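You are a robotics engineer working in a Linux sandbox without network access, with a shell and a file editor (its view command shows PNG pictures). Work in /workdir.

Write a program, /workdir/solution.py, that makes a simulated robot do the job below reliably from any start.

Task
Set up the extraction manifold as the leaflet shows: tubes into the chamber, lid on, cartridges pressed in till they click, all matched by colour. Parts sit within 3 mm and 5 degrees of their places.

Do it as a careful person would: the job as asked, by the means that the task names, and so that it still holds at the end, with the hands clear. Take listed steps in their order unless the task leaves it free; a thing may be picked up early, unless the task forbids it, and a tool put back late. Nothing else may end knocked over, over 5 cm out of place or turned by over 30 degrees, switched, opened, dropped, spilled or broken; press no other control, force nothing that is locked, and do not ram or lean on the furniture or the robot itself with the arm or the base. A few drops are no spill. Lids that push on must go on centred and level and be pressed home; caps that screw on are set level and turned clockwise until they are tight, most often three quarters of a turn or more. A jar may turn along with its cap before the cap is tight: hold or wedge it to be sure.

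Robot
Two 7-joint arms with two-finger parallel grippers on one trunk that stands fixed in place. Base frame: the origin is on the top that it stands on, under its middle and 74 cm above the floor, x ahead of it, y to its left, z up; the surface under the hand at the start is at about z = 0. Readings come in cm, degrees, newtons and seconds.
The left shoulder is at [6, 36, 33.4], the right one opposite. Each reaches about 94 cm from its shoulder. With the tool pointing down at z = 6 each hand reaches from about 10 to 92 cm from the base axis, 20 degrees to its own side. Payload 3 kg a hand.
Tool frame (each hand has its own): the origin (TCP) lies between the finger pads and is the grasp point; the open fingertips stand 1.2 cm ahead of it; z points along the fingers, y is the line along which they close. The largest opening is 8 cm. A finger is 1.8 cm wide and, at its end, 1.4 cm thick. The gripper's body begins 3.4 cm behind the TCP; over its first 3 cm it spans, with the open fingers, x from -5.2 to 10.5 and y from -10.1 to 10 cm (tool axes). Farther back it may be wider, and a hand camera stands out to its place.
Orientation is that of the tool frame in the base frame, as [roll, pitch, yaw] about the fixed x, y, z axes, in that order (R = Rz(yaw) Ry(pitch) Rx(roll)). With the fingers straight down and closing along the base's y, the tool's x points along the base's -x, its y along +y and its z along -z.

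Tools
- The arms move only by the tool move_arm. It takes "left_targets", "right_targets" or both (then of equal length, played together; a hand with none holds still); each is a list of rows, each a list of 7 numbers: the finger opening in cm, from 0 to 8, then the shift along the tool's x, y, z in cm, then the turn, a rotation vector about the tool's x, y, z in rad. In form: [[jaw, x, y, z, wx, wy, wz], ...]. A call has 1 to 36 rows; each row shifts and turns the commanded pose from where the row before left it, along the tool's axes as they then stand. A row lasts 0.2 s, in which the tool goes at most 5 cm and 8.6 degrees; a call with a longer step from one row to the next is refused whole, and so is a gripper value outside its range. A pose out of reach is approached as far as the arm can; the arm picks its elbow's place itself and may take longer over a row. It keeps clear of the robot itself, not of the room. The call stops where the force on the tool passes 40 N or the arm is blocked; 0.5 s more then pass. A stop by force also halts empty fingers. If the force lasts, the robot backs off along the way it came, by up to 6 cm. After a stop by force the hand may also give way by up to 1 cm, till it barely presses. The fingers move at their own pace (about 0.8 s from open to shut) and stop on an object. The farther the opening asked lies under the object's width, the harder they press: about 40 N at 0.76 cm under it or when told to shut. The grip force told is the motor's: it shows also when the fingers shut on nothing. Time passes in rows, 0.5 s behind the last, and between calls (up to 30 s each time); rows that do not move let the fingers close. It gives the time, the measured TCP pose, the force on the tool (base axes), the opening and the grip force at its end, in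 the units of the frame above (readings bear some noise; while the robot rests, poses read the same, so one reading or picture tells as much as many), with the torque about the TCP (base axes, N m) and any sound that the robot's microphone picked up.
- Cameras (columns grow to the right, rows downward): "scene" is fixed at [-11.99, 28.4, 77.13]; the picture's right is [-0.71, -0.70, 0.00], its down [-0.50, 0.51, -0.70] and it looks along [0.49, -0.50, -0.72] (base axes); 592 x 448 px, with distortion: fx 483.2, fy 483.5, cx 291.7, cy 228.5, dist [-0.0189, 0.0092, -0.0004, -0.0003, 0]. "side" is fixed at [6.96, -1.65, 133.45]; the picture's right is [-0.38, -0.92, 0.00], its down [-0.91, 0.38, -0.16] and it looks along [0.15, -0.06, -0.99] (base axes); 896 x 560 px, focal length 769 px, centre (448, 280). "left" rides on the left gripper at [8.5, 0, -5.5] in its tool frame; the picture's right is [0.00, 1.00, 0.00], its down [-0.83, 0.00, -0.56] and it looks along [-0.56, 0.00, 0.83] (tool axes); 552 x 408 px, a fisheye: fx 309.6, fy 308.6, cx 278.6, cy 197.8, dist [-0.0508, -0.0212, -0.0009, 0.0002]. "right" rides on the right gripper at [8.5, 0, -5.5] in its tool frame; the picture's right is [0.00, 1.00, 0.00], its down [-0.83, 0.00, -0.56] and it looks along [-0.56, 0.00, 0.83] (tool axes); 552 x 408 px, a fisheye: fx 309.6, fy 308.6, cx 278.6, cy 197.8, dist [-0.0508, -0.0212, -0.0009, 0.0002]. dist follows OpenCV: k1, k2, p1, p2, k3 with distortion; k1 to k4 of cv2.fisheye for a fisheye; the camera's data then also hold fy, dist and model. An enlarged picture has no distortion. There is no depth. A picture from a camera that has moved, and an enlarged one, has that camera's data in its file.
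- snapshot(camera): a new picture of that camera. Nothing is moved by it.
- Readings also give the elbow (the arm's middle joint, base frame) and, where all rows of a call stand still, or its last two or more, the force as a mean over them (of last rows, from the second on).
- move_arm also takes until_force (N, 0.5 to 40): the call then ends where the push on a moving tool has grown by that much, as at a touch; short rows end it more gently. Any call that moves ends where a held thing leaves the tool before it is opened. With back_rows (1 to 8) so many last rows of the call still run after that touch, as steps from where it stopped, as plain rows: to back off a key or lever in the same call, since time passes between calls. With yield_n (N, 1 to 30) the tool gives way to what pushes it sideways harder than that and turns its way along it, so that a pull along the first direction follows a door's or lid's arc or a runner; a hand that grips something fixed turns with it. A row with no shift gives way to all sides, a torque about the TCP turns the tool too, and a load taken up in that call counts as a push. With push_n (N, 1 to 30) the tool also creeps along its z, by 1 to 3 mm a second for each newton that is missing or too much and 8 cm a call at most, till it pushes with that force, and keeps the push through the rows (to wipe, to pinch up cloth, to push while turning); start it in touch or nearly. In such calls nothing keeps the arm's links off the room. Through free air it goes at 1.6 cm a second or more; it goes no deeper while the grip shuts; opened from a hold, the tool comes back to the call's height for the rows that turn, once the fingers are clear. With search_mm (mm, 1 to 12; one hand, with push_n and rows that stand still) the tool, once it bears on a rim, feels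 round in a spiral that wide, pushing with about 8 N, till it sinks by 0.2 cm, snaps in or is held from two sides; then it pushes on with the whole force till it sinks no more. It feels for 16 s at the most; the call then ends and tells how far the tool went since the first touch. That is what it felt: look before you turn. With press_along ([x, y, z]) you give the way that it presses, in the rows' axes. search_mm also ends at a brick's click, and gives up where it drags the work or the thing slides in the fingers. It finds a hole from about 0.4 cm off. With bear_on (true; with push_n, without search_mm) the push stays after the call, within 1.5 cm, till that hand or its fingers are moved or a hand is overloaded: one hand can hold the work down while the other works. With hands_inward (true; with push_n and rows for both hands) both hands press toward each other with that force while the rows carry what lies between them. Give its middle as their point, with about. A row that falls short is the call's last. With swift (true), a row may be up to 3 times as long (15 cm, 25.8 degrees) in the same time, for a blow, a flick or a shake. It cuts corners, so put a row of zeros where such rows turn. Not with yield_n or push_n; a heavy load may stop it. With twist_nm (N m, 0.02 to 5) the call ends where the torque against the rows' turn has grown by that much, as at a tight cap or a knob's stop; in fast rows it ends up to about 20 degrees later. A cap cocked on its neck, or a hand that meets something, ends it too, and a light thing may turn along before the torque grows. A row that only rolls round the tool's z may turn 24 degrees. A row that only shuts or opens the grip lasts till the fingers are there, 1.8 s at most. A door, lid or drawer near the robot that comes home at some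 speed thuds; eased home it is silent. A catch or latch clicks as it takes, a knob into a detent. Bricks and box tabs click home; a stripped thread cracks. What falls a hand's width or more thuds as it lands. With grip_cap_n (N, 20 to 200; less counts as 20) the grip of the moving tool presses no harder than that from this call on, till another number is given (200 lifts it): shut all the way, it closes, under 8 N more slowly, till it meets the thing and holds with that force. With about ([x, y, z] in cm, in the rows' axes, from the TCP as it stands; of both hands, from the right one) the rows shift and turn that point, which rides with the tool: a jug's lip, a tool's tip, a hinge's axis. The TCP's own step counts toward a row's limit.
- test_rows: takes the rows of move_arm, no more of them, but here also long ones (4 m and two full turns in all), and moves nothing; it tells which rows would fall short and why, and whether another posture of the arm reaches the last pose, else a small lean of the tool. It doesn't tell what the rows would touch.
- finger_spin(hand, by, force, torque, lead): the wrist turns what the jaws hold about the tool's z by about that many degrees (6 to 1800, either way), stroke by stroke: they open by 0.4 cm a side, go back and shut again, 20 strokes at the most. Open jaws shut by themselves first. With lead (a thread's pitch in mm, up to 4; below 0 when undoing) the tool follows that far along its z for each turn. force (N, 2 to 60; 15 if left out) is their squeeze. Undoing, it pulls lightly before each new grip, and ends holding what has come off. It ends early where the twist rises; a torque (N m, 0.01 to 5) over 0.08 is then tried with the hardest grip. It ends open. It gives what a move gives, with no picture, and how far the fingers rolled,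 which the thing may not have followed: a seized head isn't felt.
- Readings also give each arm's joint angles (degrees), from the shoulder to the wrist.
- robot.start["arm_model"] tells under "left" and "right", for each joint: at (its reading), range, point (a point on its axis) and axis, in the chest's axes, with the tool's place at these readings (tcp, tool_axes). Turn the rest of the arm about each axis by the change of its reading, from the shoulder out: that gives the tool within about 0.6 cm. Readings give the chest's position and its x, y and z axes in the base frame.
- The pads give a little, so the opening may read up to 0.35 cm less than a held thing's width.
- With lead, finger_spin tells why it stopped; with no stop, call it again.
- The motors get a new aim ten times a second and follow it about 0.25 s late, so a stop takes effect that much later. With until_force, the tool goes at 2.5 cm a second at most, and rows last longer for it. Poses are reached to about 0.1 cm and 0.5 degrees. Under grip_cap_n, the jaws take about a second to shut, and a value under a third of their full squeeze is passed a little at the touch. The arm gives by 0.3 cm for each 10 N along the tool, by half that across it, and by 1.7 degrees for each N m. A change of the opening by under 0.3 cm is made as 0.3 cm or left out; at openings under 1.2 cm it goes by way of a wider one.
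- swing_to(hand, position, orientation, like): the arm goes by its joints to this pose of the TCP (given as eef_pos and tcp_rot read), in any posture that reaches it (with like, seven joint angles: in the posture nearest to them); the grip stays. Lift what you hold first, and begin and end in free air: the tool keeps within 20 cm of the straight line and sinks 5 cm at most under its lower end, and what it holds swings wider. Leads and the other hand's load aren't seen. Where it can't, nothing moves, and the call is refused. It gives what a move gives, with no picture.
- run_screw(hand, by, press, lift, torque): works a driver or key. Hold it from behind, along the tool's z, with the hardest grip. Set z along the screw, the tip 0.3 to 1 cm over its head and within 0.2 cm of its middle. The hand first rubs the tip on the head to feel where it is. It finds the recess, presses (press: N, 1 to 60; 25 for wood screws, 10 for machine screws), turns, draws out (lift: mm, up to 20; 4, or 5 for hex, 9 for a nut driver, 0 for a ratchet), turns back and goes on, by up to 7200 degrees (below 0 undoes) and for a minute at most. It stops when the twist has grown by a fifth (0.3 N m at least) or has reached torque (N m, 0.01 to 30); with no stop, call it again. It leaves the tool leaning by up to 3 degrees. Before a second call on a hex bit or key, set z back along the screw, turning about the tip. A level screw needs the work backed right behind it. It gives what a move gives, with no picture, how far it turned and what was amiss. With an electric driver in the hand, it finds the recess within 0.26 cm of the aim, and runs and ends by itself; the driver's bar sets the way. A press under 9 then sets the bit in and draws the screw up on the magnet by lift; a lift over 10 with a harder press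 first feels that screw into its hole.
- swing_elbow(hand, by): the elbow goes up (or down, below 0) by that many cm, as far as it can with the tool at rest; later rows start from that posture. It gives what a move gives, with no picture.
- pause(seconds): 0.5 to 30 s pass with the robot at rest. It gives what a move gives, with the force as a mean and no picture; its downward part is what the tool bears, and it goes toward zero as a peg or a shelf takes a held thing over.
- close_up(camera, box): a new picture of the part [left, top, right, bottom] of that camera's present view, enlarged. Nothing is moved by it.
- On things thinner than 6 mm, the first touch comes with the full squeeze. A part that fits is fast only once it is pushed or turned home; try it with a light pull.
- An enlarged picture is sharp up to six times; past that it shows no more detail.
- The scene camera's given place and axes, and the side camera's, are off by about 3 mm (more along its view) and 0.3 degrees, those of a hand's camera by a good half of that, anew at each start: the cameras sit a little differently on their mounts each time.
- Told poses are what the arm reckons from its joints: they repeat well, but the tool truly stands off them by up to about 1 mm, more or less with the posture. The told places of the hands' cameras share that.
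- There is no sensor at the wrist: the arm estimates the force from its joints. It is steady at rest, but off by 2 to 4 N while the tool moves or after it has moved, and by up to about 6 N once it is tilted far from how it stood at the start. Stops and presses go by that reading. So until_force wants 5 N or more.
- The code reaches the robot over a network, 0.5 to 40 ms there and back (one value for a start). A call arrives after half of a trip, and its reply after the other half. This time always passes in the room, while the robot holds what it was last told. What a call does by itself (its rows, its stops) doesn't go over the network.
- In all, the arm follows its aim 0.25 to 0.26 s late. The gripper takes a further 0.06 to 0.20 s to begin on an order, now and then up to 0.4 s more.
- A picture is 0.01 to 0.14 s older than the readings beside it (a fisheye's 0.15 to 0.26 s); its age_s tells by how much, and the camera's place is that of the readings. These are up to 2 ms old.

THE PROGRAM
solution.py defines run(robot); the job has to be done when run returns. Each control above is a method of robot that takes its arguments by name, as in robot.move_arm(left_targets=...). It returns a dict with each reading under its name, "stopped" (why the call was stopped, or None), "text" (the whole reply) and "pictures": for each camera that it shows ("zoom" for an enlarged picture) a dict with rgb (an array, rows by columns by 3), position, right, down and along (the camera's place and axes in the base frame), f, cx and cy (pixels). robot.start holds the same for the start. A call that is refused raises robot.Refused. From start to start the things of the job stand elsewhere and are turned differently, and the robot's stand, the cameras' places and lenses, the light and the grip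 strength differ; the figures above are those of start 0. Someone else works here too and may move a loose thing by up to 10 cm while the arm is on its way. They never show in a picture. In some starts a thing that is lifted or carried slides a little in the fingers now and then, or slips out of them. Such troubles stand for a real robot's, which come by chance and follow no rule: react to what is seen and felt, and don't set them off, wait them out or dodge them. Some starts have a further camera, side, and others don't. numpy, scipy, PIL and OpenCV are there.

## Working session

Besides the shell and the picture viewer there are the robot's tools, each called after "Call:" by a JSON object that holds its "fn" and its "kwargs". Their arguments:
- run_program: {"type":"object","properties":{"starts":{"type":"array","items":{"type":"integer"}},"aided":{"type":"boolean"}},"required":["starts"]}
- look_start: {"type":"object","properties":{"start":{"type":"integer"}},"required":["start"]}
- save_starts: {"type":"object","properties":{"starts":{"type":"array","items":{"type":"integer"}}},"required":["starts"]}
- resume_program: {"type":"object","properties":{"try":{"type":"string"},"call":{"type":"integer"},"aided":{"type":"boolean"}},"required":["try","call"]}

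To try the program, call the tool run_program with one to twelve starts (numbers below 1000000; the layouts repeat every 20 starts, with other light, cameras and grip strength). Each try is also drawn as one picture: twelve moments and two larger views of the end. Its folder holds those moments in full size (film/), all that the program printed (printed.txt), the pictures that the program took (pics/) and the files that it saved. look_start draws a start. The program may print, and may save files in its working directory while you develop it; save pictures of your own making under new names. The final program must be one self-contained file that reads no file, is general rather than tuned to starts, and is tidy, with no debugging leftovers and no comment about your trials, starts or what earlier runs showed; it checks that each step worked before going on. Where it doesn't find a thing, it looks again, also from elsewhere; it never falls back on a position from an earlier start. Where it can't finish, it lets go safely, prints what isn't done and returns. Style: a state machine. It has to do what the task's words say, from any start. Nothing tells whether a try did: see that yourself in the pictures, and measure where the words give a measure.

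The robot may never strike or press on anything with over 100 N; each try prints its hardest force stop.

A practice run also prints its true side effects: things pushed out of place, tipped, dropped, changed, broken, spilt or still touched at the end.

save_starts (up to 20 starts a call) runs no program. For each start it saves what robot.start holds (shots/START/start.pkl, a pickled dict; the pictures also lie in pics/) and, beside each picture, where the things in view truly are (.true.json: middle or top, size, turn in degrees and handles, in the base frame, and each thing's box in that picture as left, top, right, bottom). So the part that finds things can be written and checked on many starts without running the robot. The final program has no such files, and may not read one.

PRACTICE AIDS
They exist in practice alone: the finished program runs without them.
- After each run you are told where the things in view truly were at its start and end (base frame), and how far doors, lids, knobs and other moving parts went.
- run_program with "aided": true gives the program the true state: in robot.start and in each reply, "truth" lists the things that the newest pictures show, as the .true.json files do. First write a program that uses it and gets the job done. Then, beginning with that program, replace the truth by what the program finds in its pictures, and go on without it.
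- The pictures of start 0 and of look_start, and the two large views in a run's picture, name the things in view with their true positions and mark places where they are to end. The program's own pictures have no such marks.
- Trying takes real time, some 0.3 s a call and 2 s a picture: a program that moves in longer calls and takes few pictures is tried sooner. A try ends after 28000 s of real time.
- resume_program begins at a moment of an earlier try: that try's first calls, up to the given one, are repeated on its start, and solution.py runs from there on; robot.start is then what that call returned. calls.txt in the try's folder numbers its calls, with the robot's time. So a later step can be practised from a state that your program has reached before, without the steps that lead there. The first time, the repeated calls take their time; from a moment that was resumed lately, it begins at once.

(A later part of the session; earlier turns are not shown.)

```bash
cd /workdir; cat > lay2.py <<'E'
import json,pickle
for s in range(20):
    seen={}
    for c in ['scene','right','left','side']:
        for t in json.load(open(f'shots/{s}/pics/000_{c}.true.json'))['things']:
            seen[(t['name'],tuple(t['centre']))]=t
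    for k,t in seen.items():
        if t['name']=='extraction cartridge' and t['foot_top_z']!=[1.0,8.3]:
            print(s,{a:b for a,b in t.items() if a not in('name','box','size')})
E
python3 lay2.py
python3 -c "
import pickle,cv2,numpy as np
ims=[]
for s in range(20):
    d=pickle.load(open(f'shots/{s}/start.pkl','rb'))
    p=d['pictures']['side']
    print(s,p['rgb'].shape,p['position'],p['f'],p['along'], d['pictures']['scene']['f'], d['pictures']['left']['f'], d['pictures']['left']['cx'],d['pictures']['left']['cy'],d['pictures']['left']['dist'])
    ims.append(cv2.putText(d['pictures']['scene']['rgb'].copy(),str(s),(10,30),0,1,(255,0,0),2))
for k in range(0,20,6):
    a=ims[k:k+6]
    while len(a)<6:a.append(np.zeros_like(ims[0]))
    cv2.imwrite(f'/tmp/sc{k}.png',np.vstack([np.hstack(a[:3]),np.hstack(a[3:])])[:,:,::-1])
"
```

```text
2 {'centre': [31.9, -14.9, 1.4], 'yaw': -175.0, 'tilt': 97, 'foot_top_z': [-0.4, 3.3]}
2 {'centre': [32.8, -33.7, 1.6], 'yaw': 103.0, 'tilt': 91, 'foot_top_z': [0.1, 3.0]}
3 {'centre': [29.4, -8.4, 0.9], 'yaw': 85.0, 'tilt': 88, 'foot_top_z': [-0.6, 2.4]}
3 {'centre': [31.7, -30.2, 1.6], 'yaw': -95.0, 'tilt': 86, 'foot_top_z': [0.0, 3.1]}
4 {'centre': [30.8, -34.7, 1.8], 'yaw': 97.0, 'tilt': 99, 'foot_top_z': [-0.1, 3.7]}
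4 {'centre': [31.7, -37.9, 1.6], 'yaw': -25.0, 'tilt': 90, 'foot_top_z': [0.3, 2.8]}
5 {'centre': [34.5, -27.5, 1.2], 'yaw': -126.0, 'tilt': 80, 'foot_top_z': [-0.8, 3.1]}
6 {'centre': [33.7, -21.6, 1.4], 'yaw': -63.0, 'tilt': 74, 'foot_top_z': [-0.8, 3.7]}
6 {'centre': [34.5, -28.5, 1.2], 'yaw': -25.0, 'tilt': 80, 'foot_top_z': [-0.8, 3.1]}
6 {'centre': [32.2, -37.0, 1.2], 'yaw': -121.0, 'tilt': 80, 'foot_top_z': [-0.9, 3.3]}
7 {'centre': [31.7, -28.8, 1.6], 'yaw': -87.0, 'tilt': 87, 'foot_top_z': [0.3, 3.0]}
9 {'centre': [29.9, -22.3, 1.6], 'yaw': 88.0, 'tilt': 86, 'foot_top_z': [0.0, 3.1]}
10 {'centre': [35.9, -29.6, 1.5], 'yaw': -66.0, 'tilt': 92, 'foot_top_z': [0.1, 3.0]}
12 {'centre': [36.2, -35.1, 0.9], 'yaw': 160.0, 'tilt': 88, 'foot_top_z': [-0.6, 2.4]}
15 {'centre': [30.5, -19.3, 1.6], 'yaw': -46.0, 'tilt': 88, 'foot_top_z': [0.1, 3.2]}
15 {'centre': [29.5, -27.2, 1.2], 'yaw': -118.0, 'tilt': 80, 'foot_top_z': [-0.7, 3.1]}
16 {'centre': [30.5, -25.0, 1.6], 'yaw': 162.0, 'tilt': 90, 'foot_top_z': [0.5, 2.6]}
17 {'centre': [34.7, -37.3, 1.6], 'yaw': -103.0, 'tilt': 99, 'foot_top_z': [-0.1, 3.3]}
18 {'centre': [32.2, -16.6, 1.6], 'yaw': 54.0, 'tilt': 90, 'foot_top_z': [0.3, 2.8]}
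18 {'centre': [33.0, -20.4, 1.5], 'yaw': 108.0, 'tilt': 86, 'foot_top_z': [-0.1, 3.2]}
18 {'centre': [33.5, -37.8, 0.9], 'yaw': -65.0, 'tilt': 88, 'foot_top_z': [-0.6, 2.4]}
19 {'centre': [31.7, -8.1, 0.9], 'yaw': 97.0, 'tilt': 88, 'foot_top_z': [-0.6, 2.3]}
19 {'centre': [29.7, -29.3, 1.6], 'yaw': -7.0, 'tilt': 86, 'foot_top_z': [0.3, 2.9]}
0 (560, 896, 3) [  6.96  -1.65 133.45] 769.3 [ 0.1502 -0.0618 -0.9867] 483.2 309.6 278.6 197.8 [-0.0508 -0.0212 -0.0009  0.0002]
1 (560, 896, 3) [  2.98   1.3  102.17] 769.3 [ 0.2986  0.0698 -0.9518] 501.2 309.6 278.6 197.8 [-0.0508 -0.0212 -0.0009  0.0002]
2 (560, 896, 3) [  9.52  -0.68 104.46] 769.3 [ 0.1797  0.0082 -0.9837] 481.9 309.6 278.6 197.8 [-0.0508 -0.0212 -0.0009  0.0002]
3 (560, 896, 3) [  9.14 -80.74  32.77] 723.7 [ 0.3854  0.8933 -0.2313] 517.3 309.6 278.6 197.8 [-0.0508 -0.0212 -0.0009  0.0002]
4 (560, 896, 3) [  1.06  -5.93 101.31] 769.3 [ 0.2469  0.0248 -0.9687] 505.1 309.6 278.6 197.8 [-0.0508 -0.0212 -0.0009  0.0002]
5 (560, 896, 3) [ 20.17   1.8  102.91] 769.3 [ 0.0566  0.0225 -0.9981] 546.6 309.6 278.6 197.8 [-0.0508 -0.0212 -0.0009  0.0002]
6 (560, 896, 3) [  4.06  -6.29 101.3 ] 769.3 [ 0.238   0.0453 -0.9702] 475.5 309.6 278.6 197.8 [-0.0508 -0.0212 -0.0009  0.0002]
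7 (560, 896, 3) [  1.73 -13.4   98.51] 539.4 [ 0.279   0.2191 -0.935 ] 433.3 309.6 278.6 197.8 [-0.0508 -0.0212 -0.0009  0.0002]
8 (560, 896, 3) [ -9.69   6.97 137.33] 769.3 [ 0.2818 -0.0379 -0.9587] 596.8 309.6 278.6 197.8 [-0.0508 -0.0212 -0.0009  0.0002]
9 (560, 896, 3) [ 26.74  -1.76 102.37] 708.3 [-0.0689 -0.029  -0.9972] 250.7 309.6 278.6 197.8 [-0.0508 -0.0212 -0.0009  0.0002]
10 (560, 896, 3) [ 11.46  13.18 102.97] 681.6 [ 0.1808 -0.1689 -0.9689] 478.0 309.6 278.6 197.8 [-0.0508 -0.0212 -0.0009  0.0002]
11 (560, 896, 3) [  5.6  -13.63 104.49] 768.1 [ 0.1991  0.0542 -0.9785] 525.1 309.6 278.6 197.8 [-0.0508 -0.0212 -0.0009  0.0002]
12 (560, 896, 3) [  3.77   0.75 105.95] 733.2 [ 0.1808  0.0098 -0.9835] 479.2 309.6 278.6 197.8 [-0.0508 -0.0212 -0.0009  0.0002]
13 (560, 896, 3) [-14.05 -14.14 138.72] 769.3 [ 0.3171  0.147  -0.9369] 596.8 309.6 278.6 197.8 [-0.0508 -0.0212 -0.0009  0.0002]
14 (560, 896, 3) [ 4.68 -4.46 99.67] 754.1 [ 0.2194  0.0543 -0.9741] 596.8 309.6 278.6 197.8 [-0.0508 -0.0212 -0.0009  0.0002]
15 (560, 896, 3) [  6.32 -75.07  57.21] 660.9 [ 0.2988  0.8221 -0.4845] 490.2 309.6 278.6 197.8 [-0.0508 -0.0212 -0.0009  0.0002]
16 (560, 896, 3) [ 16.05   9.62 106.07] 630.6 [ 0.0598 -0.1511 -0.9867] 241.3 309.6 278.6 197.8 [-0.0508 -0.0212 -0.0009  0.0002]
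17 (560, 896, 3) [ 16.2 -83.1  54.2] 664.2 [ 0.2028  0.8454 -0.4942] 596.8 309.6 278.6 197.8 [-0.0508 -0.0212 -0.0009  0.0002]
18 (560, 896, 3) [-13.49  -3.31 135.12] 769.3 [ 0.2957  0.0142 -0.9552] 596.8 309.6 278.6 197.8 [-0.0508 -0.0212 -0.0009  0.0002]
19 (560, 896, 3) [ 25.5   17.01 106.38] 669.2 [-0.0344 -0.0966 -0.9947] 516.6 309.6 278.6 197.8 [-0.0508 -0.0212 -0.0009  0.0002]
```

View /tmp/sc0.png

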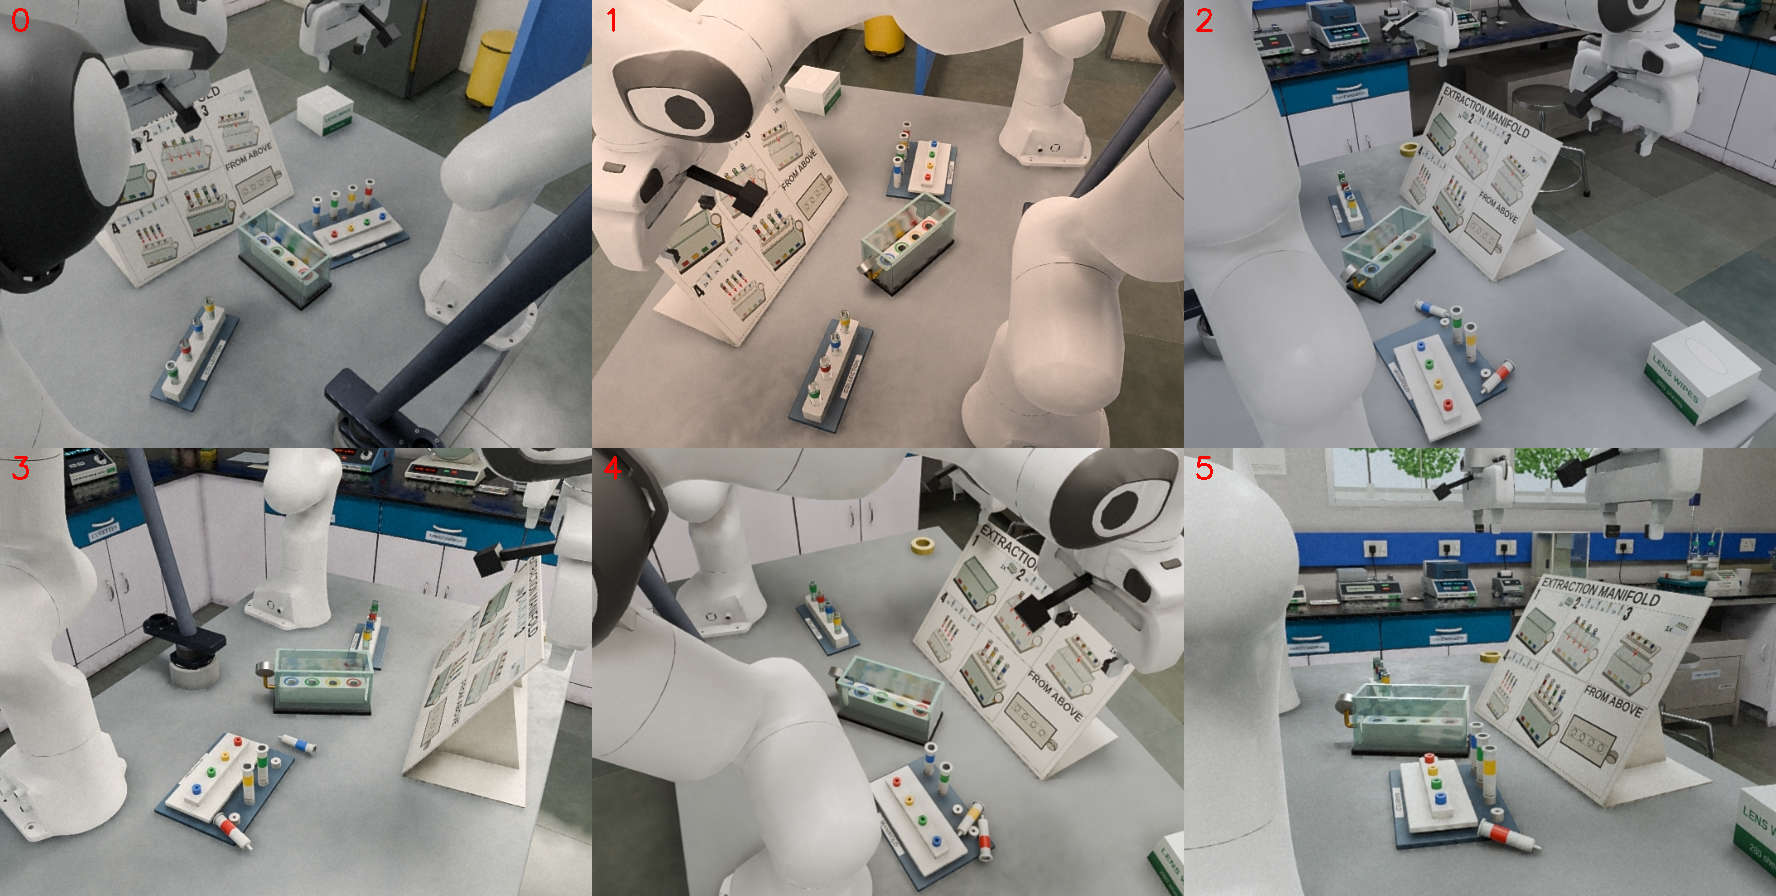

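```bash
mkdir -p /workdir/dev; cd /workdir; cat > dev/base.py <<'E'
import numpy as np, cv2, pickle
from scipy.spatial.transform import Rotation as Rot

def rpy(a): return Rot.from_euler('xyz', a, degrees=True).as_matrix()
def down(yaw, tilt=0.0):
    return Rot.from_euler('z', yaw, degrees=True).as_matrix() @ np.diag([-1.,1,-1]) @ Rot.from_euler('y', tilt, degrees=True).as_matrix()

class Bot:
    def __init__(s, robot):
        s.r=robot; s.last=robot.start
        s.jaw={h:robot.start[h+'_grip_width'] for h in('left','right')}
        s.n=0
    def pose(s,h): return np.array(s.last[h+'_eef_pos']), rpy(s.last[h+'_tcp_rot'])
    def rows(s,h,way,step=4.5,turn=8.0,jaw=None):
        p,R=s.pose(h); out=[]
        jaw=s.jaw[h] if jaw is None else jaw
        for q,Q in way:
            q=np.array(q,float)
            w=Rot.from_matrix(R.T@Q).as_rotvec()
            n=max(1,int(np.ceil(max(np.linalg.norm(q-p)/step,np.degrees(np.linalg.norm(w))/turn))))
            d=(q-p)/n
            for i in range(n):
                out.append([jaw,*(R.T@d),*(w/n)]); R=R@Rot.from_rotvec(w/n).as_matrix()
            p=q
        return [[float(x) for x in r] for r in out]
    def go(s,h,p,R,jaw=None,step=4.5,turn=8.0,**k):
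        rows=s.rows(h,[(p,R)],step,turn,jaw)
        if jaw is not None: s.jaw[h]=jaw
        for i in range(0,len(rows),36):
            s.last=s.r.move_arm(**{h+'_targets':rows[i:i+36]},**k)
            if s.last['stopped']: print('STOP',s.last['stopped']); break
        return s.last
    def snap(s,cam,name=None):
        r=s.r.snapshot(camera=cam); p=r['pictures'][cam]
        if name: pickle.dump({'pic':p,'truth':r.get('truth'),'read':{k:v for k,v in s.last.items() if k not in('pictures',)}},open(name+'.pkl','wb'))
        return p
    def zoom(s,cam,box,name=None):
        r=s.r.close_up(camera=cam,box=box); p=r['pictures']['zoom']
        if name: pickle.dump({'pic':p,'truth':r.get('truth')},open(name+'.pkl','wb'))
        return p
E
cat dev/base.py > solution.py; cat >> solution.py <<'E'
import time
def run(robot):
    b=Bot(robot)
    print(robot.start.keys())
    r=b.go('left',[40,25,32],down(0))
    print(r.keys()); print(r['text']); print(r['pictures'].keys())
    r=b.go('right',[38,-12,24],down(0,25))
    p=b.snap('right','leaf')
    z=b.zoom('right',[100,0,450,260],'leafz')
    print({k:(v.shape if k=='rgb' else v) for k,v in z.items()})
    b.zoom('side',[235,0,521,196])
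    b.zoom('side',[400,140,640,300])
    b.zoom('scene',[90,60,300,290])
    b.zoom('scene',[230,170,420,310])
    b.go('right',[38,-14.6,24],down(0,-25))
    b.snap('right','ch1')
    b.zoom('right',[150,50,400,280],'ch1z')
    b.go('right',[30,-33,20],down(0,-25))
    b.snap('right','lid1')
    b.zoom('right',[100,50,450,280],'lid1z')
    b.go('left',[30,10,20],down(0,-25))
    b.snap('left','tub1')
    b.zoom('left',[100,50,450,280],'tub1z')
E
```

```text
(no output)
```

Call:
{"fn": "run_program", "kwargs": {"starts": [0], "aided": true}}

```text
start 0: the program ran to its end; ended at 11 s after 17 calls; force stops 0; side effects: none; picture: runs/002_start0/film.png
truly, at the start (base frame, cm): manifold chamber middle [34.9, -14.6, 4.8], turned -1.0 degrees; collection tube middle [27.5, 15.6, 4.6], turned -65.0 degrees; collection tube middle [29.4, 11.6, 4.6], turned -65.0 degrees; collection tube middle [31.2, 7.6, 4.6], turned -65.0 degrees; collection tube middle [33.1, 3.7, 4.6], turned -65.0 degrees; manifold lid middle [28.7, -32.7, 2.6], turned -109.0 degrees; extraction cartridge middle [37.2, -28.7, 4.7], turned -109.0 degrees; extraction cartridge middle [35.8, -32.8, 4.7], turned -109.0 degrees; extraction cartridge middle [34.4, -37.0, 4.7], turned -109.0 degrees; extraction cartridge middle [33.0, -41.1, 4.7], turned -109.0 degrees; manifold leaflet middle [58.9, -12.5, 13.3], turned -93.0 degrees; cartridge holder middle [30.2, -33.2, 1.0], turned -109.0 degrees; collection tube holder middle [30.3, 9.6, 1.7], turned -65.0 degrees
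truly, at the end (base frame, cm): manifold chamber middle [34.9, -14.6, 4.8], turned -1.0 degrees; collection tube middle [27.5, 15.6, 4.6], turned -65.0 degrees; collection tube middle [29.4, 11.6, 4.6], turned -65.0 degrees; collection tube middle [31.2, 7.6, 4.6], turned -65.0 degrees; collection tube middle [33.1, 3.7, 4.6], turned -65.0 degrees; manifold lid middle [28.7, -32.7, 2.6], turned -109.0 degrees; extraction cartridge middle [37.2, -28.7, 4.7], turned -109.0 degrees; extraction cartridge middle [35.8, -32.8, 4.7], turned -109.0 degrees; extraction cartridge middle [34.4, -37.0, 4.7], turned -109.0 degrees; extraction cartridge middle [33.0, -41.1, 4.7], turned -109.0 degrees; collection tube holder middle [30.3, 9.6, 1.7], turned -65.0 degrees; cartridge holder middle [30.2, -33.2, 1.0], turned -109.0 degrees; manifold leaflet middle [58.9, -12.5, 13.3], turned -93.0 degrees
dict_keys(['stopped', 'text', 'clock', 'left_eef_pos', 'left_tcp_rot', 'left_ft_force', 'left_wrist_torque', 'left_grip_width', 'left_finger_force', 'left_joint angles', 'left_elbow', 'right_eef_pos', 'right_tcp_rot', 'right_ft_force', 'right_wrist_torque', 'right_grip_width', 'right_finger_force', 'right_joint angles', 'right_elbow', 'chest position', 'chest axes', 'truth', 'pictures', 'arm_model'])
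dict_keys(['stopped', 'text', 'clock', 'left_eef_pos', 'left_tcp_rot', 'left_ft_force', 'left_wrist_torque', 'left_grip_width', 'left_finger_force', 'left_joint angles', 'left_elbow', 'right_eef_pos', 'right_tcp_rot', 'right_ft_force', 'right_wrist_torque', 'right_grip_width', 'right_finger_force', 'right_joint angles', 'right_elbow', "left joints allow a turn about the tool's z of", 'chest position', 'chest axes', 'truth', 'pictures'])
clock: 2.0
left_eef_pos: [39.9, 25.04, 31.99]
left_tcp_rot: [-179.8, 0.2, 179.9]
left_ft_force: [-0.6, 1.8, -1.7]
left_wrist_torque: [-0.17, -0.14, -0.09]
left_grip_width: 8.0
left_finger_force: 0.0
left_joint angles: [26.8, -34.3, -8.4, 153.1, -5.3, 60.7, 22.3]
left_elbow: [-3.31, 42.11, 64.11]
right_eef_pos: [40.99, -38.14, 35.71]
right_tcp_rot: [179.9, 0.0, 179.9]
right_ft_force: [1.3, -0.5, 0.7]
right_wrist_torque: [-0.01, -0.05, 0.06]
right_grip_width: 8.0
right_finger_force: 0.0
right_joint angles: [-3.7, -36.9, 0.1, 149.6, 0.2, 67.3, -3.6]
right_elbow: [-6.28, -35.19, 63.6]
left joints allow a turn about the tool's z of: [280.0, -140.0]
chest position: [-0.0, 0.02, 33.39]
chest axes: [[1.0, 0.0001, 0.0], [-0.0001, 1.0, 0.0], [0.0, 0.0, 1.0]]
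dict_keys([])
{'position': array([ 32.52, -11.9 ,  32.58]), 'right': array([-0.0013,  1.    , -0.0024]), 'down': array([0.9875, 0.0016, 0.1577]), 'along': array([ 0.1577, -0.0022, -0.9875]), 'f': 327.2, 'cx': 284.4, 'cy': 394.9, 'age_s': 0.196, 'rgb': (552, 552, 3)}
```

```bash
cd /workdir; ls -R runs/002_start0; cat runs/002_start0/calls.txt | cut -c1-200
```

```text
runs/002_start0:
calls.txt
ch1.pkl
ch1z.pkl
film
film.png
leaf.pkl
leafz.pkl
lid1.pkl
lid1z.pkl
pics
printed.txt
solution.py
tub1.pkl
tub1z.pkl

runs/002_start0/film:
00_0s.png
01_0s.png
02_6s.png
03_6s.png
04_6s.png
05_6s.png
06_11s.png
07_11s.png
08_11s.png
09_11s.png
10_11s.png
11_11s.png

runs/002_start0/pics:
000_left.json
000_left.png
000_right.json
000_right.png
000_scene.json
000_scene.png
000_side.json
000_side.png
003_right.json
003_right.png
004_zoom.json
004_zoom.png
005_zoom.json
005_zoom.png
006_zoom.json
006_zoom.png
007_zoom.json
007_zoom.png
008_zoom.json
008_zoom.png
011_right.json
011_right.png
012_zoom.json
012_zoom.png
014_right.json
014_right.png
015_zoom.json
015_zoom.png
018_left.json
018_left.png
019_zoom.json
019_zoom.png
1 2.0 s move_arm
2 4.0 s move_arm
3 4.1 s snapshot
4 4.1 s close_up
5 4.2 s close_up
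6 4.2 s close_up
7 4.2 s close_up
8 4.3 s close_up
9 6.2 s move_arm
10 6.3 s snapshot
11 6.3 s close_up
12 9.8 s move_arm
13 9.8 s snapshot
14 9.9 s close_up
15 11.4 s move_arm
16 11.4 s snapshot
17 11.5 s close_up
```

```bash
cd /workdir; cat > dev/mont.py <<'E'
import sys,cv2,numpy as np
def mont(files,out,cols=3,size=None,rot=False):
    ims=[cv2.imread(f) if isinstance(f,str) else f for f in files]
    if rot: ims=[i[::-1,::-1] for i in ims]
    if size: ims=[cv2.resize(i,None,fx=size/max(i.shape[:2]),fy=size/max(i.shape[:2]),interpolation=cv2.INTER_AREA if size<max(i.shape[:2]) else cv2.INTER_CUBIC) for i in ims]
    H=max(i.shape[0] for i in ims);W=max(i.shape[1] for i in ims)
    rows=(len(ims)+cols-1)//cols
    M=np.zeros((rows*H,cols*W,3),np.uint8)
    for k,i in enumerate(ims): M[k//cols*H:k//cols*H+i.shape[0],k%cols*W:k%cols*W+i.shape[1]]=i
    cv2.imwrite(out,M)
if __name__=='__main__':
    a=sys.argv
    mont(a[4:],a[1],int(a[2]),int(a[3]) or None)
E
cd runs/002_start0/pics; python3 -c "
import sys;sys.path.insert(0,'/workdir/dev')
from mont import *
mont(['003_right.png','004_zoom.png'],'/tmp/a.png',2,900,True)
mont(['011_right.png','014_right.png','018_left.png','012_zoom.png','015_zoom.png','019_zoom.png'],'/tmp/b.png',3)
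mont(['005_zoom.png','006_zoom.png','007_zoom.png','008_zoom.png'],'/tmp/c.png',2,750)
"
```

```text
(no output)
```

View /tmp/a.png

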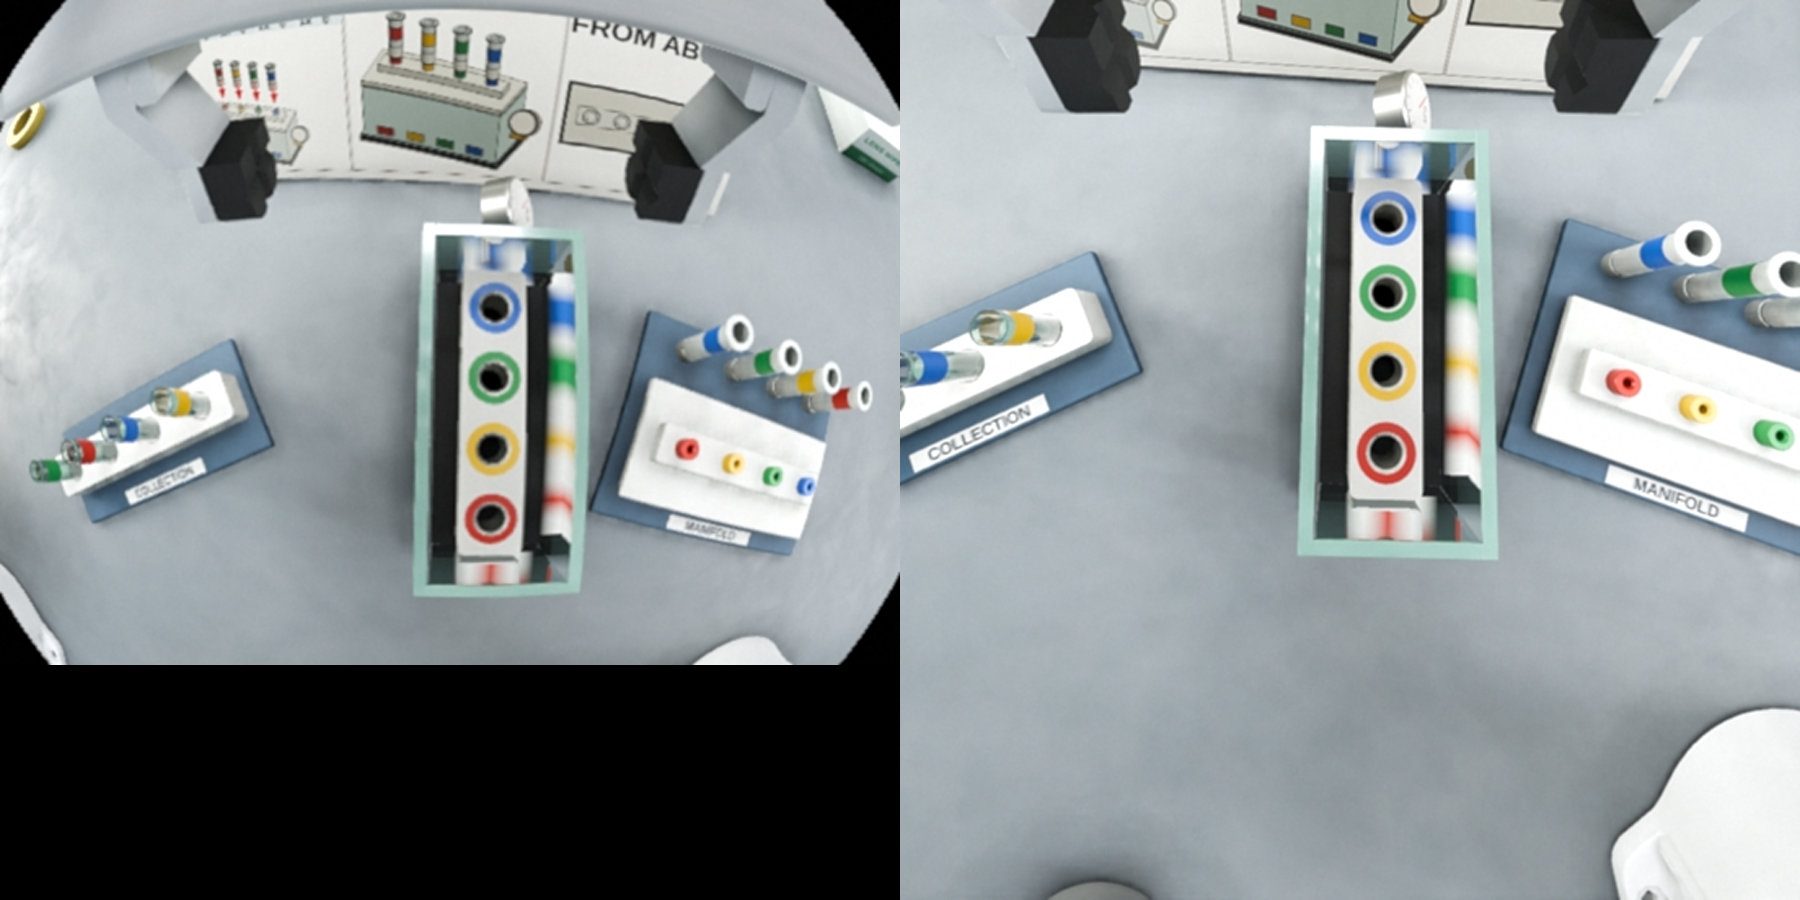

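View /tmp/b.png

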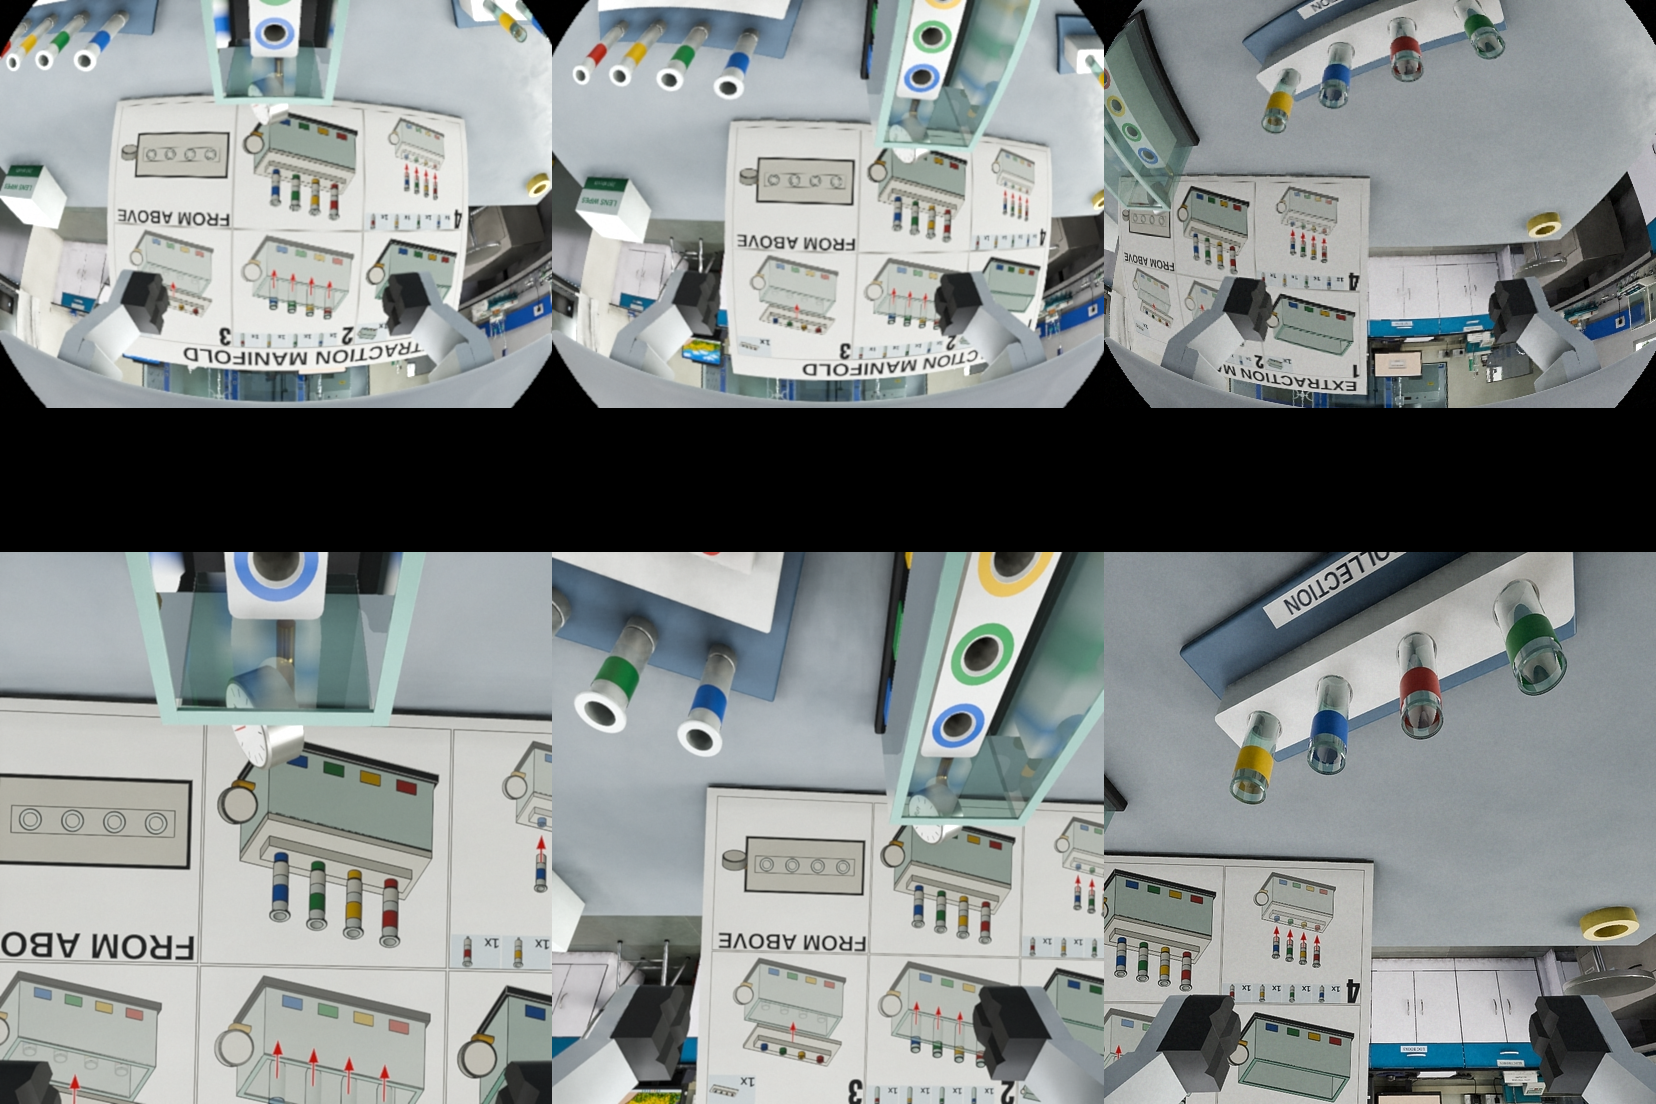

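View /tmp/c.png

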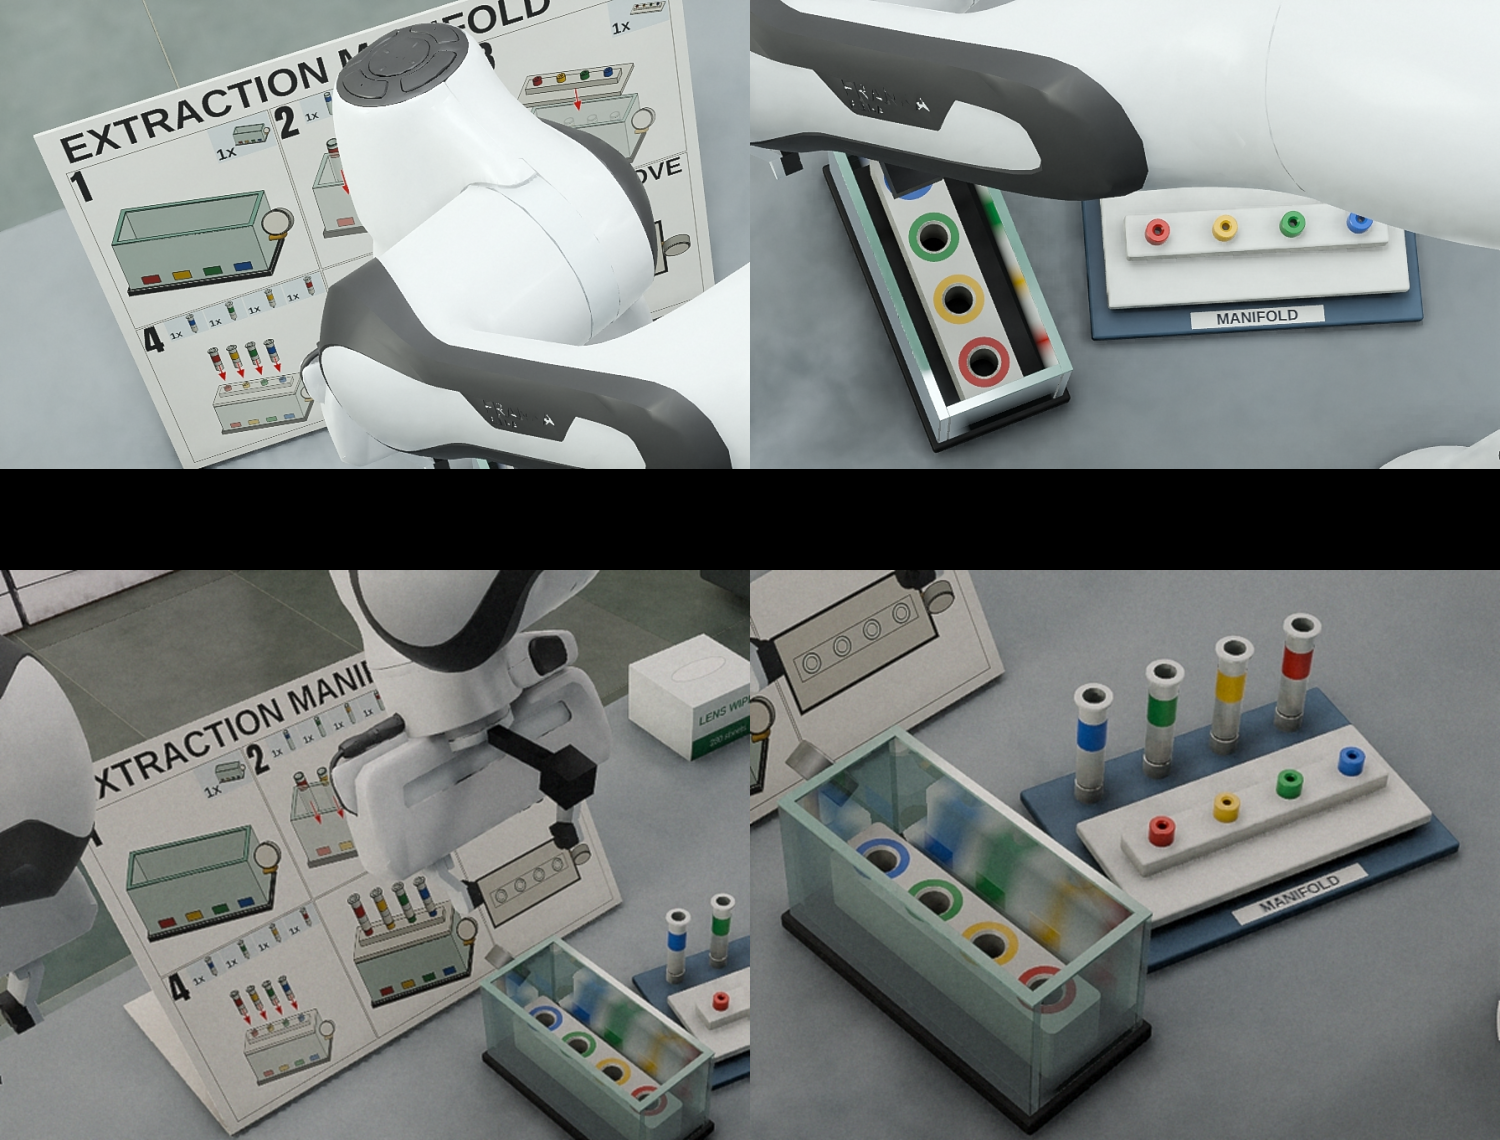

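```bash
cd /workdir; cat > dev/kin.py <<'E'
import numpy as np
from scipy.spatial.transform import Rotation as Rot
def rodr(a,t):
    K=np.array([[0,-a[2],a[1]],[a[2],0,-a[0]],[-a[1],a[0],0]])
    return np.eye(3)+np.sin(t)*K+(1-np.cos(t))*K@K
class Kin:
    def __init__(s,start,h):
        m=start['arm_model'][h]; c=np.array(start['chest position'])
        s.q0=np.array(m['at']); s.rng=np.array(m['range']); s.P=np.array(m['point'])+c
        s.A=np.array(m['axis']); s.A/=np.linalg.norm(s.A,axis=1)[:,None]
        s.tcp=np.array(m['tcp'])+c; s.R=np.array(m['tool_axes']).T
    def fk(s,q):
        R=np.eye(3);t=np.zeros(3);P=[];A=[]
        for i in range(7):
            p=R@s.P[i]+t;a=R@s.A[i];P.append(p);A.append(a)
            r=rodr(a,np.radians(q[i]-s.q0[i]));R=r@R;t=r@(t-p)+p
        return R@s.tcp+t,R@s.R,np.array(P),np.array(A)
    def ik(s,p,R,q,n=100,margin=2):
        q=np.array(q,float);lo=s.rng[:,0]+margin;hi=s.rng[:,1]-margin
        for _ in range(n):
            x,X,P,A=s.fk(q)
            e=np.r_[p-x,20*Rot.from_matrix(R@X.T).as_rotvec()]
            if np.linalg.norm(e)<0.02: return q,0
            J=np.vstack([np.cross(A,x-P).T,20*A.T])
            free=np.ones(7,bool)
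            for _ in range(3):
                Jf=J*free
                d=np.degrees(Jf.T@np.linalg.solve(Jf@Jf.T+1.0*np.eye(6),e))
                bad=((q+d>hi)&(q>=hi-1e-6))|((q+d<lo)&(q<=lo+1e-6))
                if not bad.any():break
                free&=~bad
            d*=min(1,15/np.abs(d).max())
            q=np.clip(q+d,lo,hi)
        return q,np.linalg.norm(e)
E
cat > /tmp/t.py <<'E'
import sys;sys.path.insert(0,'dev')
from kin import *;from base import *
st=pickle.load(open('shots/0/start.pkl','rb'))
k=Kin(st,'right')
np.set_printoptions(precision=1,suppress=True)
print(k.fk(np.zeros(7)))
print(Kin(st,'left').fk(np.zeros(7)))
for p in [(22.6,-30,3),(22.6,-30,10),(22.6,-30,20),(22.6,-20,3),(28,-30,1),(28,-36,7),(28,-36,15),(28,-36,25),(28,0,10),(28,30,7)]:
    print(p,*k.ik(np.array(p),down(0),k.q0))
E
python3 /tmp/t.py
```

```text
(array([ -2.8, -36. , 124.1]), array([[ 1.,  0.,  0.],
       [-0.,  1.,  0.],
       [-0., -0.,  1.]]), array([[  6. , -36. ,  33.4],
       [  6. , -36. ,  33.4],
       [  6. , -36. ,  65. ],
       [ 14.2, -36. ,  65. ],
       [  6. , -36. , 103.4],
       [  6. , -36. , 103.4],
       [ -2.8, -36. , 114.1]]), array([[ 0.,  0.,  1.],
       [ 0.,  1.,  0.],
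       [ 0., -0.,  1.],
       [ 0.,  1., -0.],
       [ 0.,  0.,  1.],
       [ 0.,  1., -0.],
       [ 0.,  0.,  1.]]))
(array([ -2.8,  36. , 124.1]), array([[ 1.,  0., -0.],
       [-0.,  1., -0.],
       [ 0.,  0.,  1.]]), array([[  6. ,  36. ,  33.4],
       [  6. ,  36. ,  33.4],
       [  6. ,  36. ,  65. ],
       [ 14.3,  36. ,  65. ],
       [  6. ,  36. , 103.4],
       [  6. ,  36. , 103.4],
       [ -2.8,  36. , 114.1]]), array([[ 0.,  0., -1.],
       [-0.,  1.,  0.],
       [ 0.,  0., -1.],
       [-0.,  1.,  0.],
       [ 0.,  0., -1.],
       [-0.,  1.,  0.],
       [ 0.,  0., -1.]]))
(22.6, -30, 3) [-103.   -13.9  151.2  172.   122.3    7.8  -73.7] 0
(22.6, -30, 10) [-37.8 -97.   97.4 172.   87.9 104.5 -31.7] 6.226512517829634
(22.6, -30, 20) [-39.4 -97.   65.8 172.   59.4 107.4 -33.8] 4.893068593891214
(22.6, -20, 3) [-26.2 -52.3 112.1 172.  105.9  49.7 -16.4] 0
(28, -30, 1) [-82.9 -31.6 129.5 167.3 108.9  25.3 -59.5] 0
(28, -36, 7) [-64.8 -59.3 101.7 172.   94.4  60.  -54.7] 2.773657645928324
(28, -36, 15) [-59.3 -97.   83.2 172.   79.1 102.3 -52.2] 3.1299450842345173
(28, -36, 25) [-57.  -97.   56.1 172.   56.3 102.4 -50.4] 0.6185336503454387
(28, 0, 10) [ 14.1   9.9  41.1 151.7 -17.7  21.7  71.3] 0
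(28, 30, 7) [ 45.8  51.   31.2  89.6 -32.4  48.7  89.4] 0
```

```bash
cd /workdir; cat dev/base.py > solution.py; cat >> solution.py <<'E'
def show(r,h): print('  ->',r['stopped'],r[h+'_eef_pos'],r[h+'_tcp_rot'],r[h+'_joint angles'],r[h+'_elbow'],r['clock'])
def run(robot):
    b=Bot(robot)
    b.go('left',[45,36,38],down(0))
    h='right'
    def test(way):
        rows=b.rows(h,way,step=1000,turn=170)
        r=robot.test_rows(**{h+'_targets':rows}); 
        print('TEST',[w[0] for w in way],{k:v for k,v in r.items() if k not in('truth','pictures')})
    b.go(h,[38,-25,22],down(0)); show(b.last,h)
    for p in [(22.6,-30,15),(22.6,-20,15),(28,-36,15),(30,-45,15),(28,-27,15),(27,40,15)]:
        for yaw in (0,90):
            test([(p,down(yaw))])
    for p in [(28,-27,15),(28,-36,15),(22.6,-30,15),(22.6,-20,15),(30,-45,15)]:
        r=b.go(h,p,down(0)); show(r,h); print(r['text'][-300:] if r['stopped'] else [l for l in r['text'].split('\n') if not l.startswith(('left_','right_','chest','clock'))])
        b.snap('side')
    try:
        r=robot.swing_to(hand=h,position=[22.6,-30,15],orientation=[180,0,180]); b.last=r; show(r,h)
        b.snap('side')
    except robot.Refused as e: print('refused',e)
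E
```

```text
(no output)
```

Call:
{"fn": "run_program", "kwargs": {"starts": [0]}}

```text
start 0: the program ran to its end; ended at 14 s after 26 calls; force stops 0; side effects: none; picture: runs/003_start0/film.png
truly, at the start (base frame, cm): manifold chamber middle [34.9, -14.6, 4.8], turned -1.0 degrees; collection tube middle [27.5, 15.6, 4.6], turned -65.0 degrees; collection tube middle [29.4, 11.6, 4.6], turned -65.0 degrees; collection tube middle [31.2, 7.6, 4.6], turned -65.0 degrees; collection tube middle [33.1, 3.7, 4.6], turned -65.0 degrees; manifold lid middle [28.7, -32.7, 2.6], turned -109.0 degrees; extraction cartridge middle [37.2, -28.7, 4.7], turned -109.0 degrees; extraction cartridge middle [35.8, -32.8, 4.7], turned -109.0 degrees; extraction cartridge middle [34.4, -37.0, 4.7], turned -109.0 degrees; extraction cartridge middle [33.0, -41.1, 4.7], turned -109.0 degrees; manifold leaflet middle [58.9, -12.5, 13.3], turned -93.0 degrees; cartridge holder middle [30.2, -33.2, 1.0], turned -109.0 degrees; collection tube holder middle [30.3, 9.6, 1.7], turned -65.0 degrees
truly, at the end (base frame, cm): manifold chamber middle [34.9, -14.6, 4.8], turned -1.0 degrees; collection tube middle [27.5, 15.6, 4.6], turned -65.0 degrees; collection tube middle [29.4, 11.6, 4.6], turned -65.0 degrees; collection tube middle [31.2, 7.6, 4.6], turned -65.0 degrees; collection tube middle [33.1, 3.7, 4.6], turned -65.0 degrees; manifold lid middle [28.7, -32.7, 2.6], turned -109.0 degrees; extraction cartridge middle [37.2, -28.7, 4.7], turned -109.0 degrees; extraction cartridge middle [35.8, -32.8, 4.7], turned -109.0 degrees; extraction cartridge middle [34.4, -37.0, 4.7], turned -109.0 degrees; extraction cartridge middle [33.0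, -41.1, 4.7], turned -109.0 degrees; cartridge holder middle [30.2, -33.2, 1.0], turned -109.0 degrees; manifold leaflet middle [58.9, -12.5, 13.3], turned -93.0 degrees; label tape roll middle [64.0, 39.0, 1.0], turned -90.0 degrees; collection tube holder middle [30.3, 9.6, 1.7], turned -65.0 degrees
es; another posture of the arm reaches the last pose)"}
TEST [(28, -27, 15)] {'stopped': None, 'text': "right hand would fall short: row 1 (row 1: the arm would meet the robot's body; short by 2.4 cm and 17.0 degrees; another posture of the arm reaches the last pose)", 'right hand would fall short': "row 1 (row 1: the arm would meet the robot's body; short by 2.4 cm and 17.0 degrees; another posture of the arm reaches the last pose)"}
TEST [(27, 40, 15)] {'stopped': None, 'text': 'every row is in reach', 'every row is in reach': ''}
TEST [(27, 40, 15)] {'stopped': None, 'text': 'every row is in reach', 'every row is in reach': ''}
  -> None [30.08, -26.63, 16.36] [179.9, 0.1, -180.0] [-33.7, -84.0, 78.1, 173.8, 77.6, 85.4, -27.5] [-15.49, -11.91, 38.4] 6.5
["right hand out of reach, approached as far as the arm can: row 3 (row 3: the arm would meet the robot's body; short by 2.4 cm and 0.0 degrees)", "right joints allow a turn about the tool's z of: [40.0, -180.0]"]
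  -> None [30.08, -26.76, 16.35] [179.9, 0.1, -180.0] [-34.4, -86.8, 78.9, 173.8, 78.7, 87.9, -28.2] [-15.41, -11.61, 36.81] 7.3
["right hand out of reach, approached as far as the arm can: row 1 (row 1: the arm would meet the robot's body; short by 3.1 cm and 0.0 degrees)", "right joints allow a turn about the tool's z of: [0.0, -180.0]"]
  -> None [30.07, -26.75, 16.35] [179.9, 0.1, -180.0] [-34.4, -86.7, 78.9, 173.7, 78.7, 87.9, -28.2] [-15.41, -11.61, 36.81] 8.1
['right hand out of reach, approached as far as the arm can: row 1 (row 1: joint 4 at its end (1 is at the shoulder); short by 4.1 cm and 0.0 degrees)', "right joints allow a turn about the tool's z of: [0.0, -180.0]"]
  -> None [29.41, -25.92, 16.27] [179.9, 0.0, -180.0] [-33.5, -98.8, 82.4, 173.9, 83.5, 99.6, -27.4] [-15.71, -11.9, 29.58] 9.1
['right hand out of reach, approached as far as the arm can: row 1 (row 1: joint 2, 4 at its end (1 is at the shoulder); short by 2.3 cm and 0.0 degrees)', "right joints allow a turn about the tool's z of: [140.0, -180.0]"]
  -> None [29.48, -26.12, 16.27] [-179.7, -0.4, 180.0] [-34.3, -98.6, 82.3, 173.6, 82.9, 99.6, -27.9] [-15.29, -11.5, 29.71] 9.8
["right hand out of reach, approached as far as the arm can: row 1 (row 1: the arm would meet the robot's body; short by 3.6 cm and 0.0 degrees)", "right joints allow a turn about the tool's z of: [140.0, -180.0]"]
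  -> None [22.59, -29.98, 15.07] [-179.9, 0.1, -179.8] [-98.2, 22.3, 132.1, 167.8, 147.5, -31.8, -115.6] [11.09, -43.71, 64.72] 14.4
```

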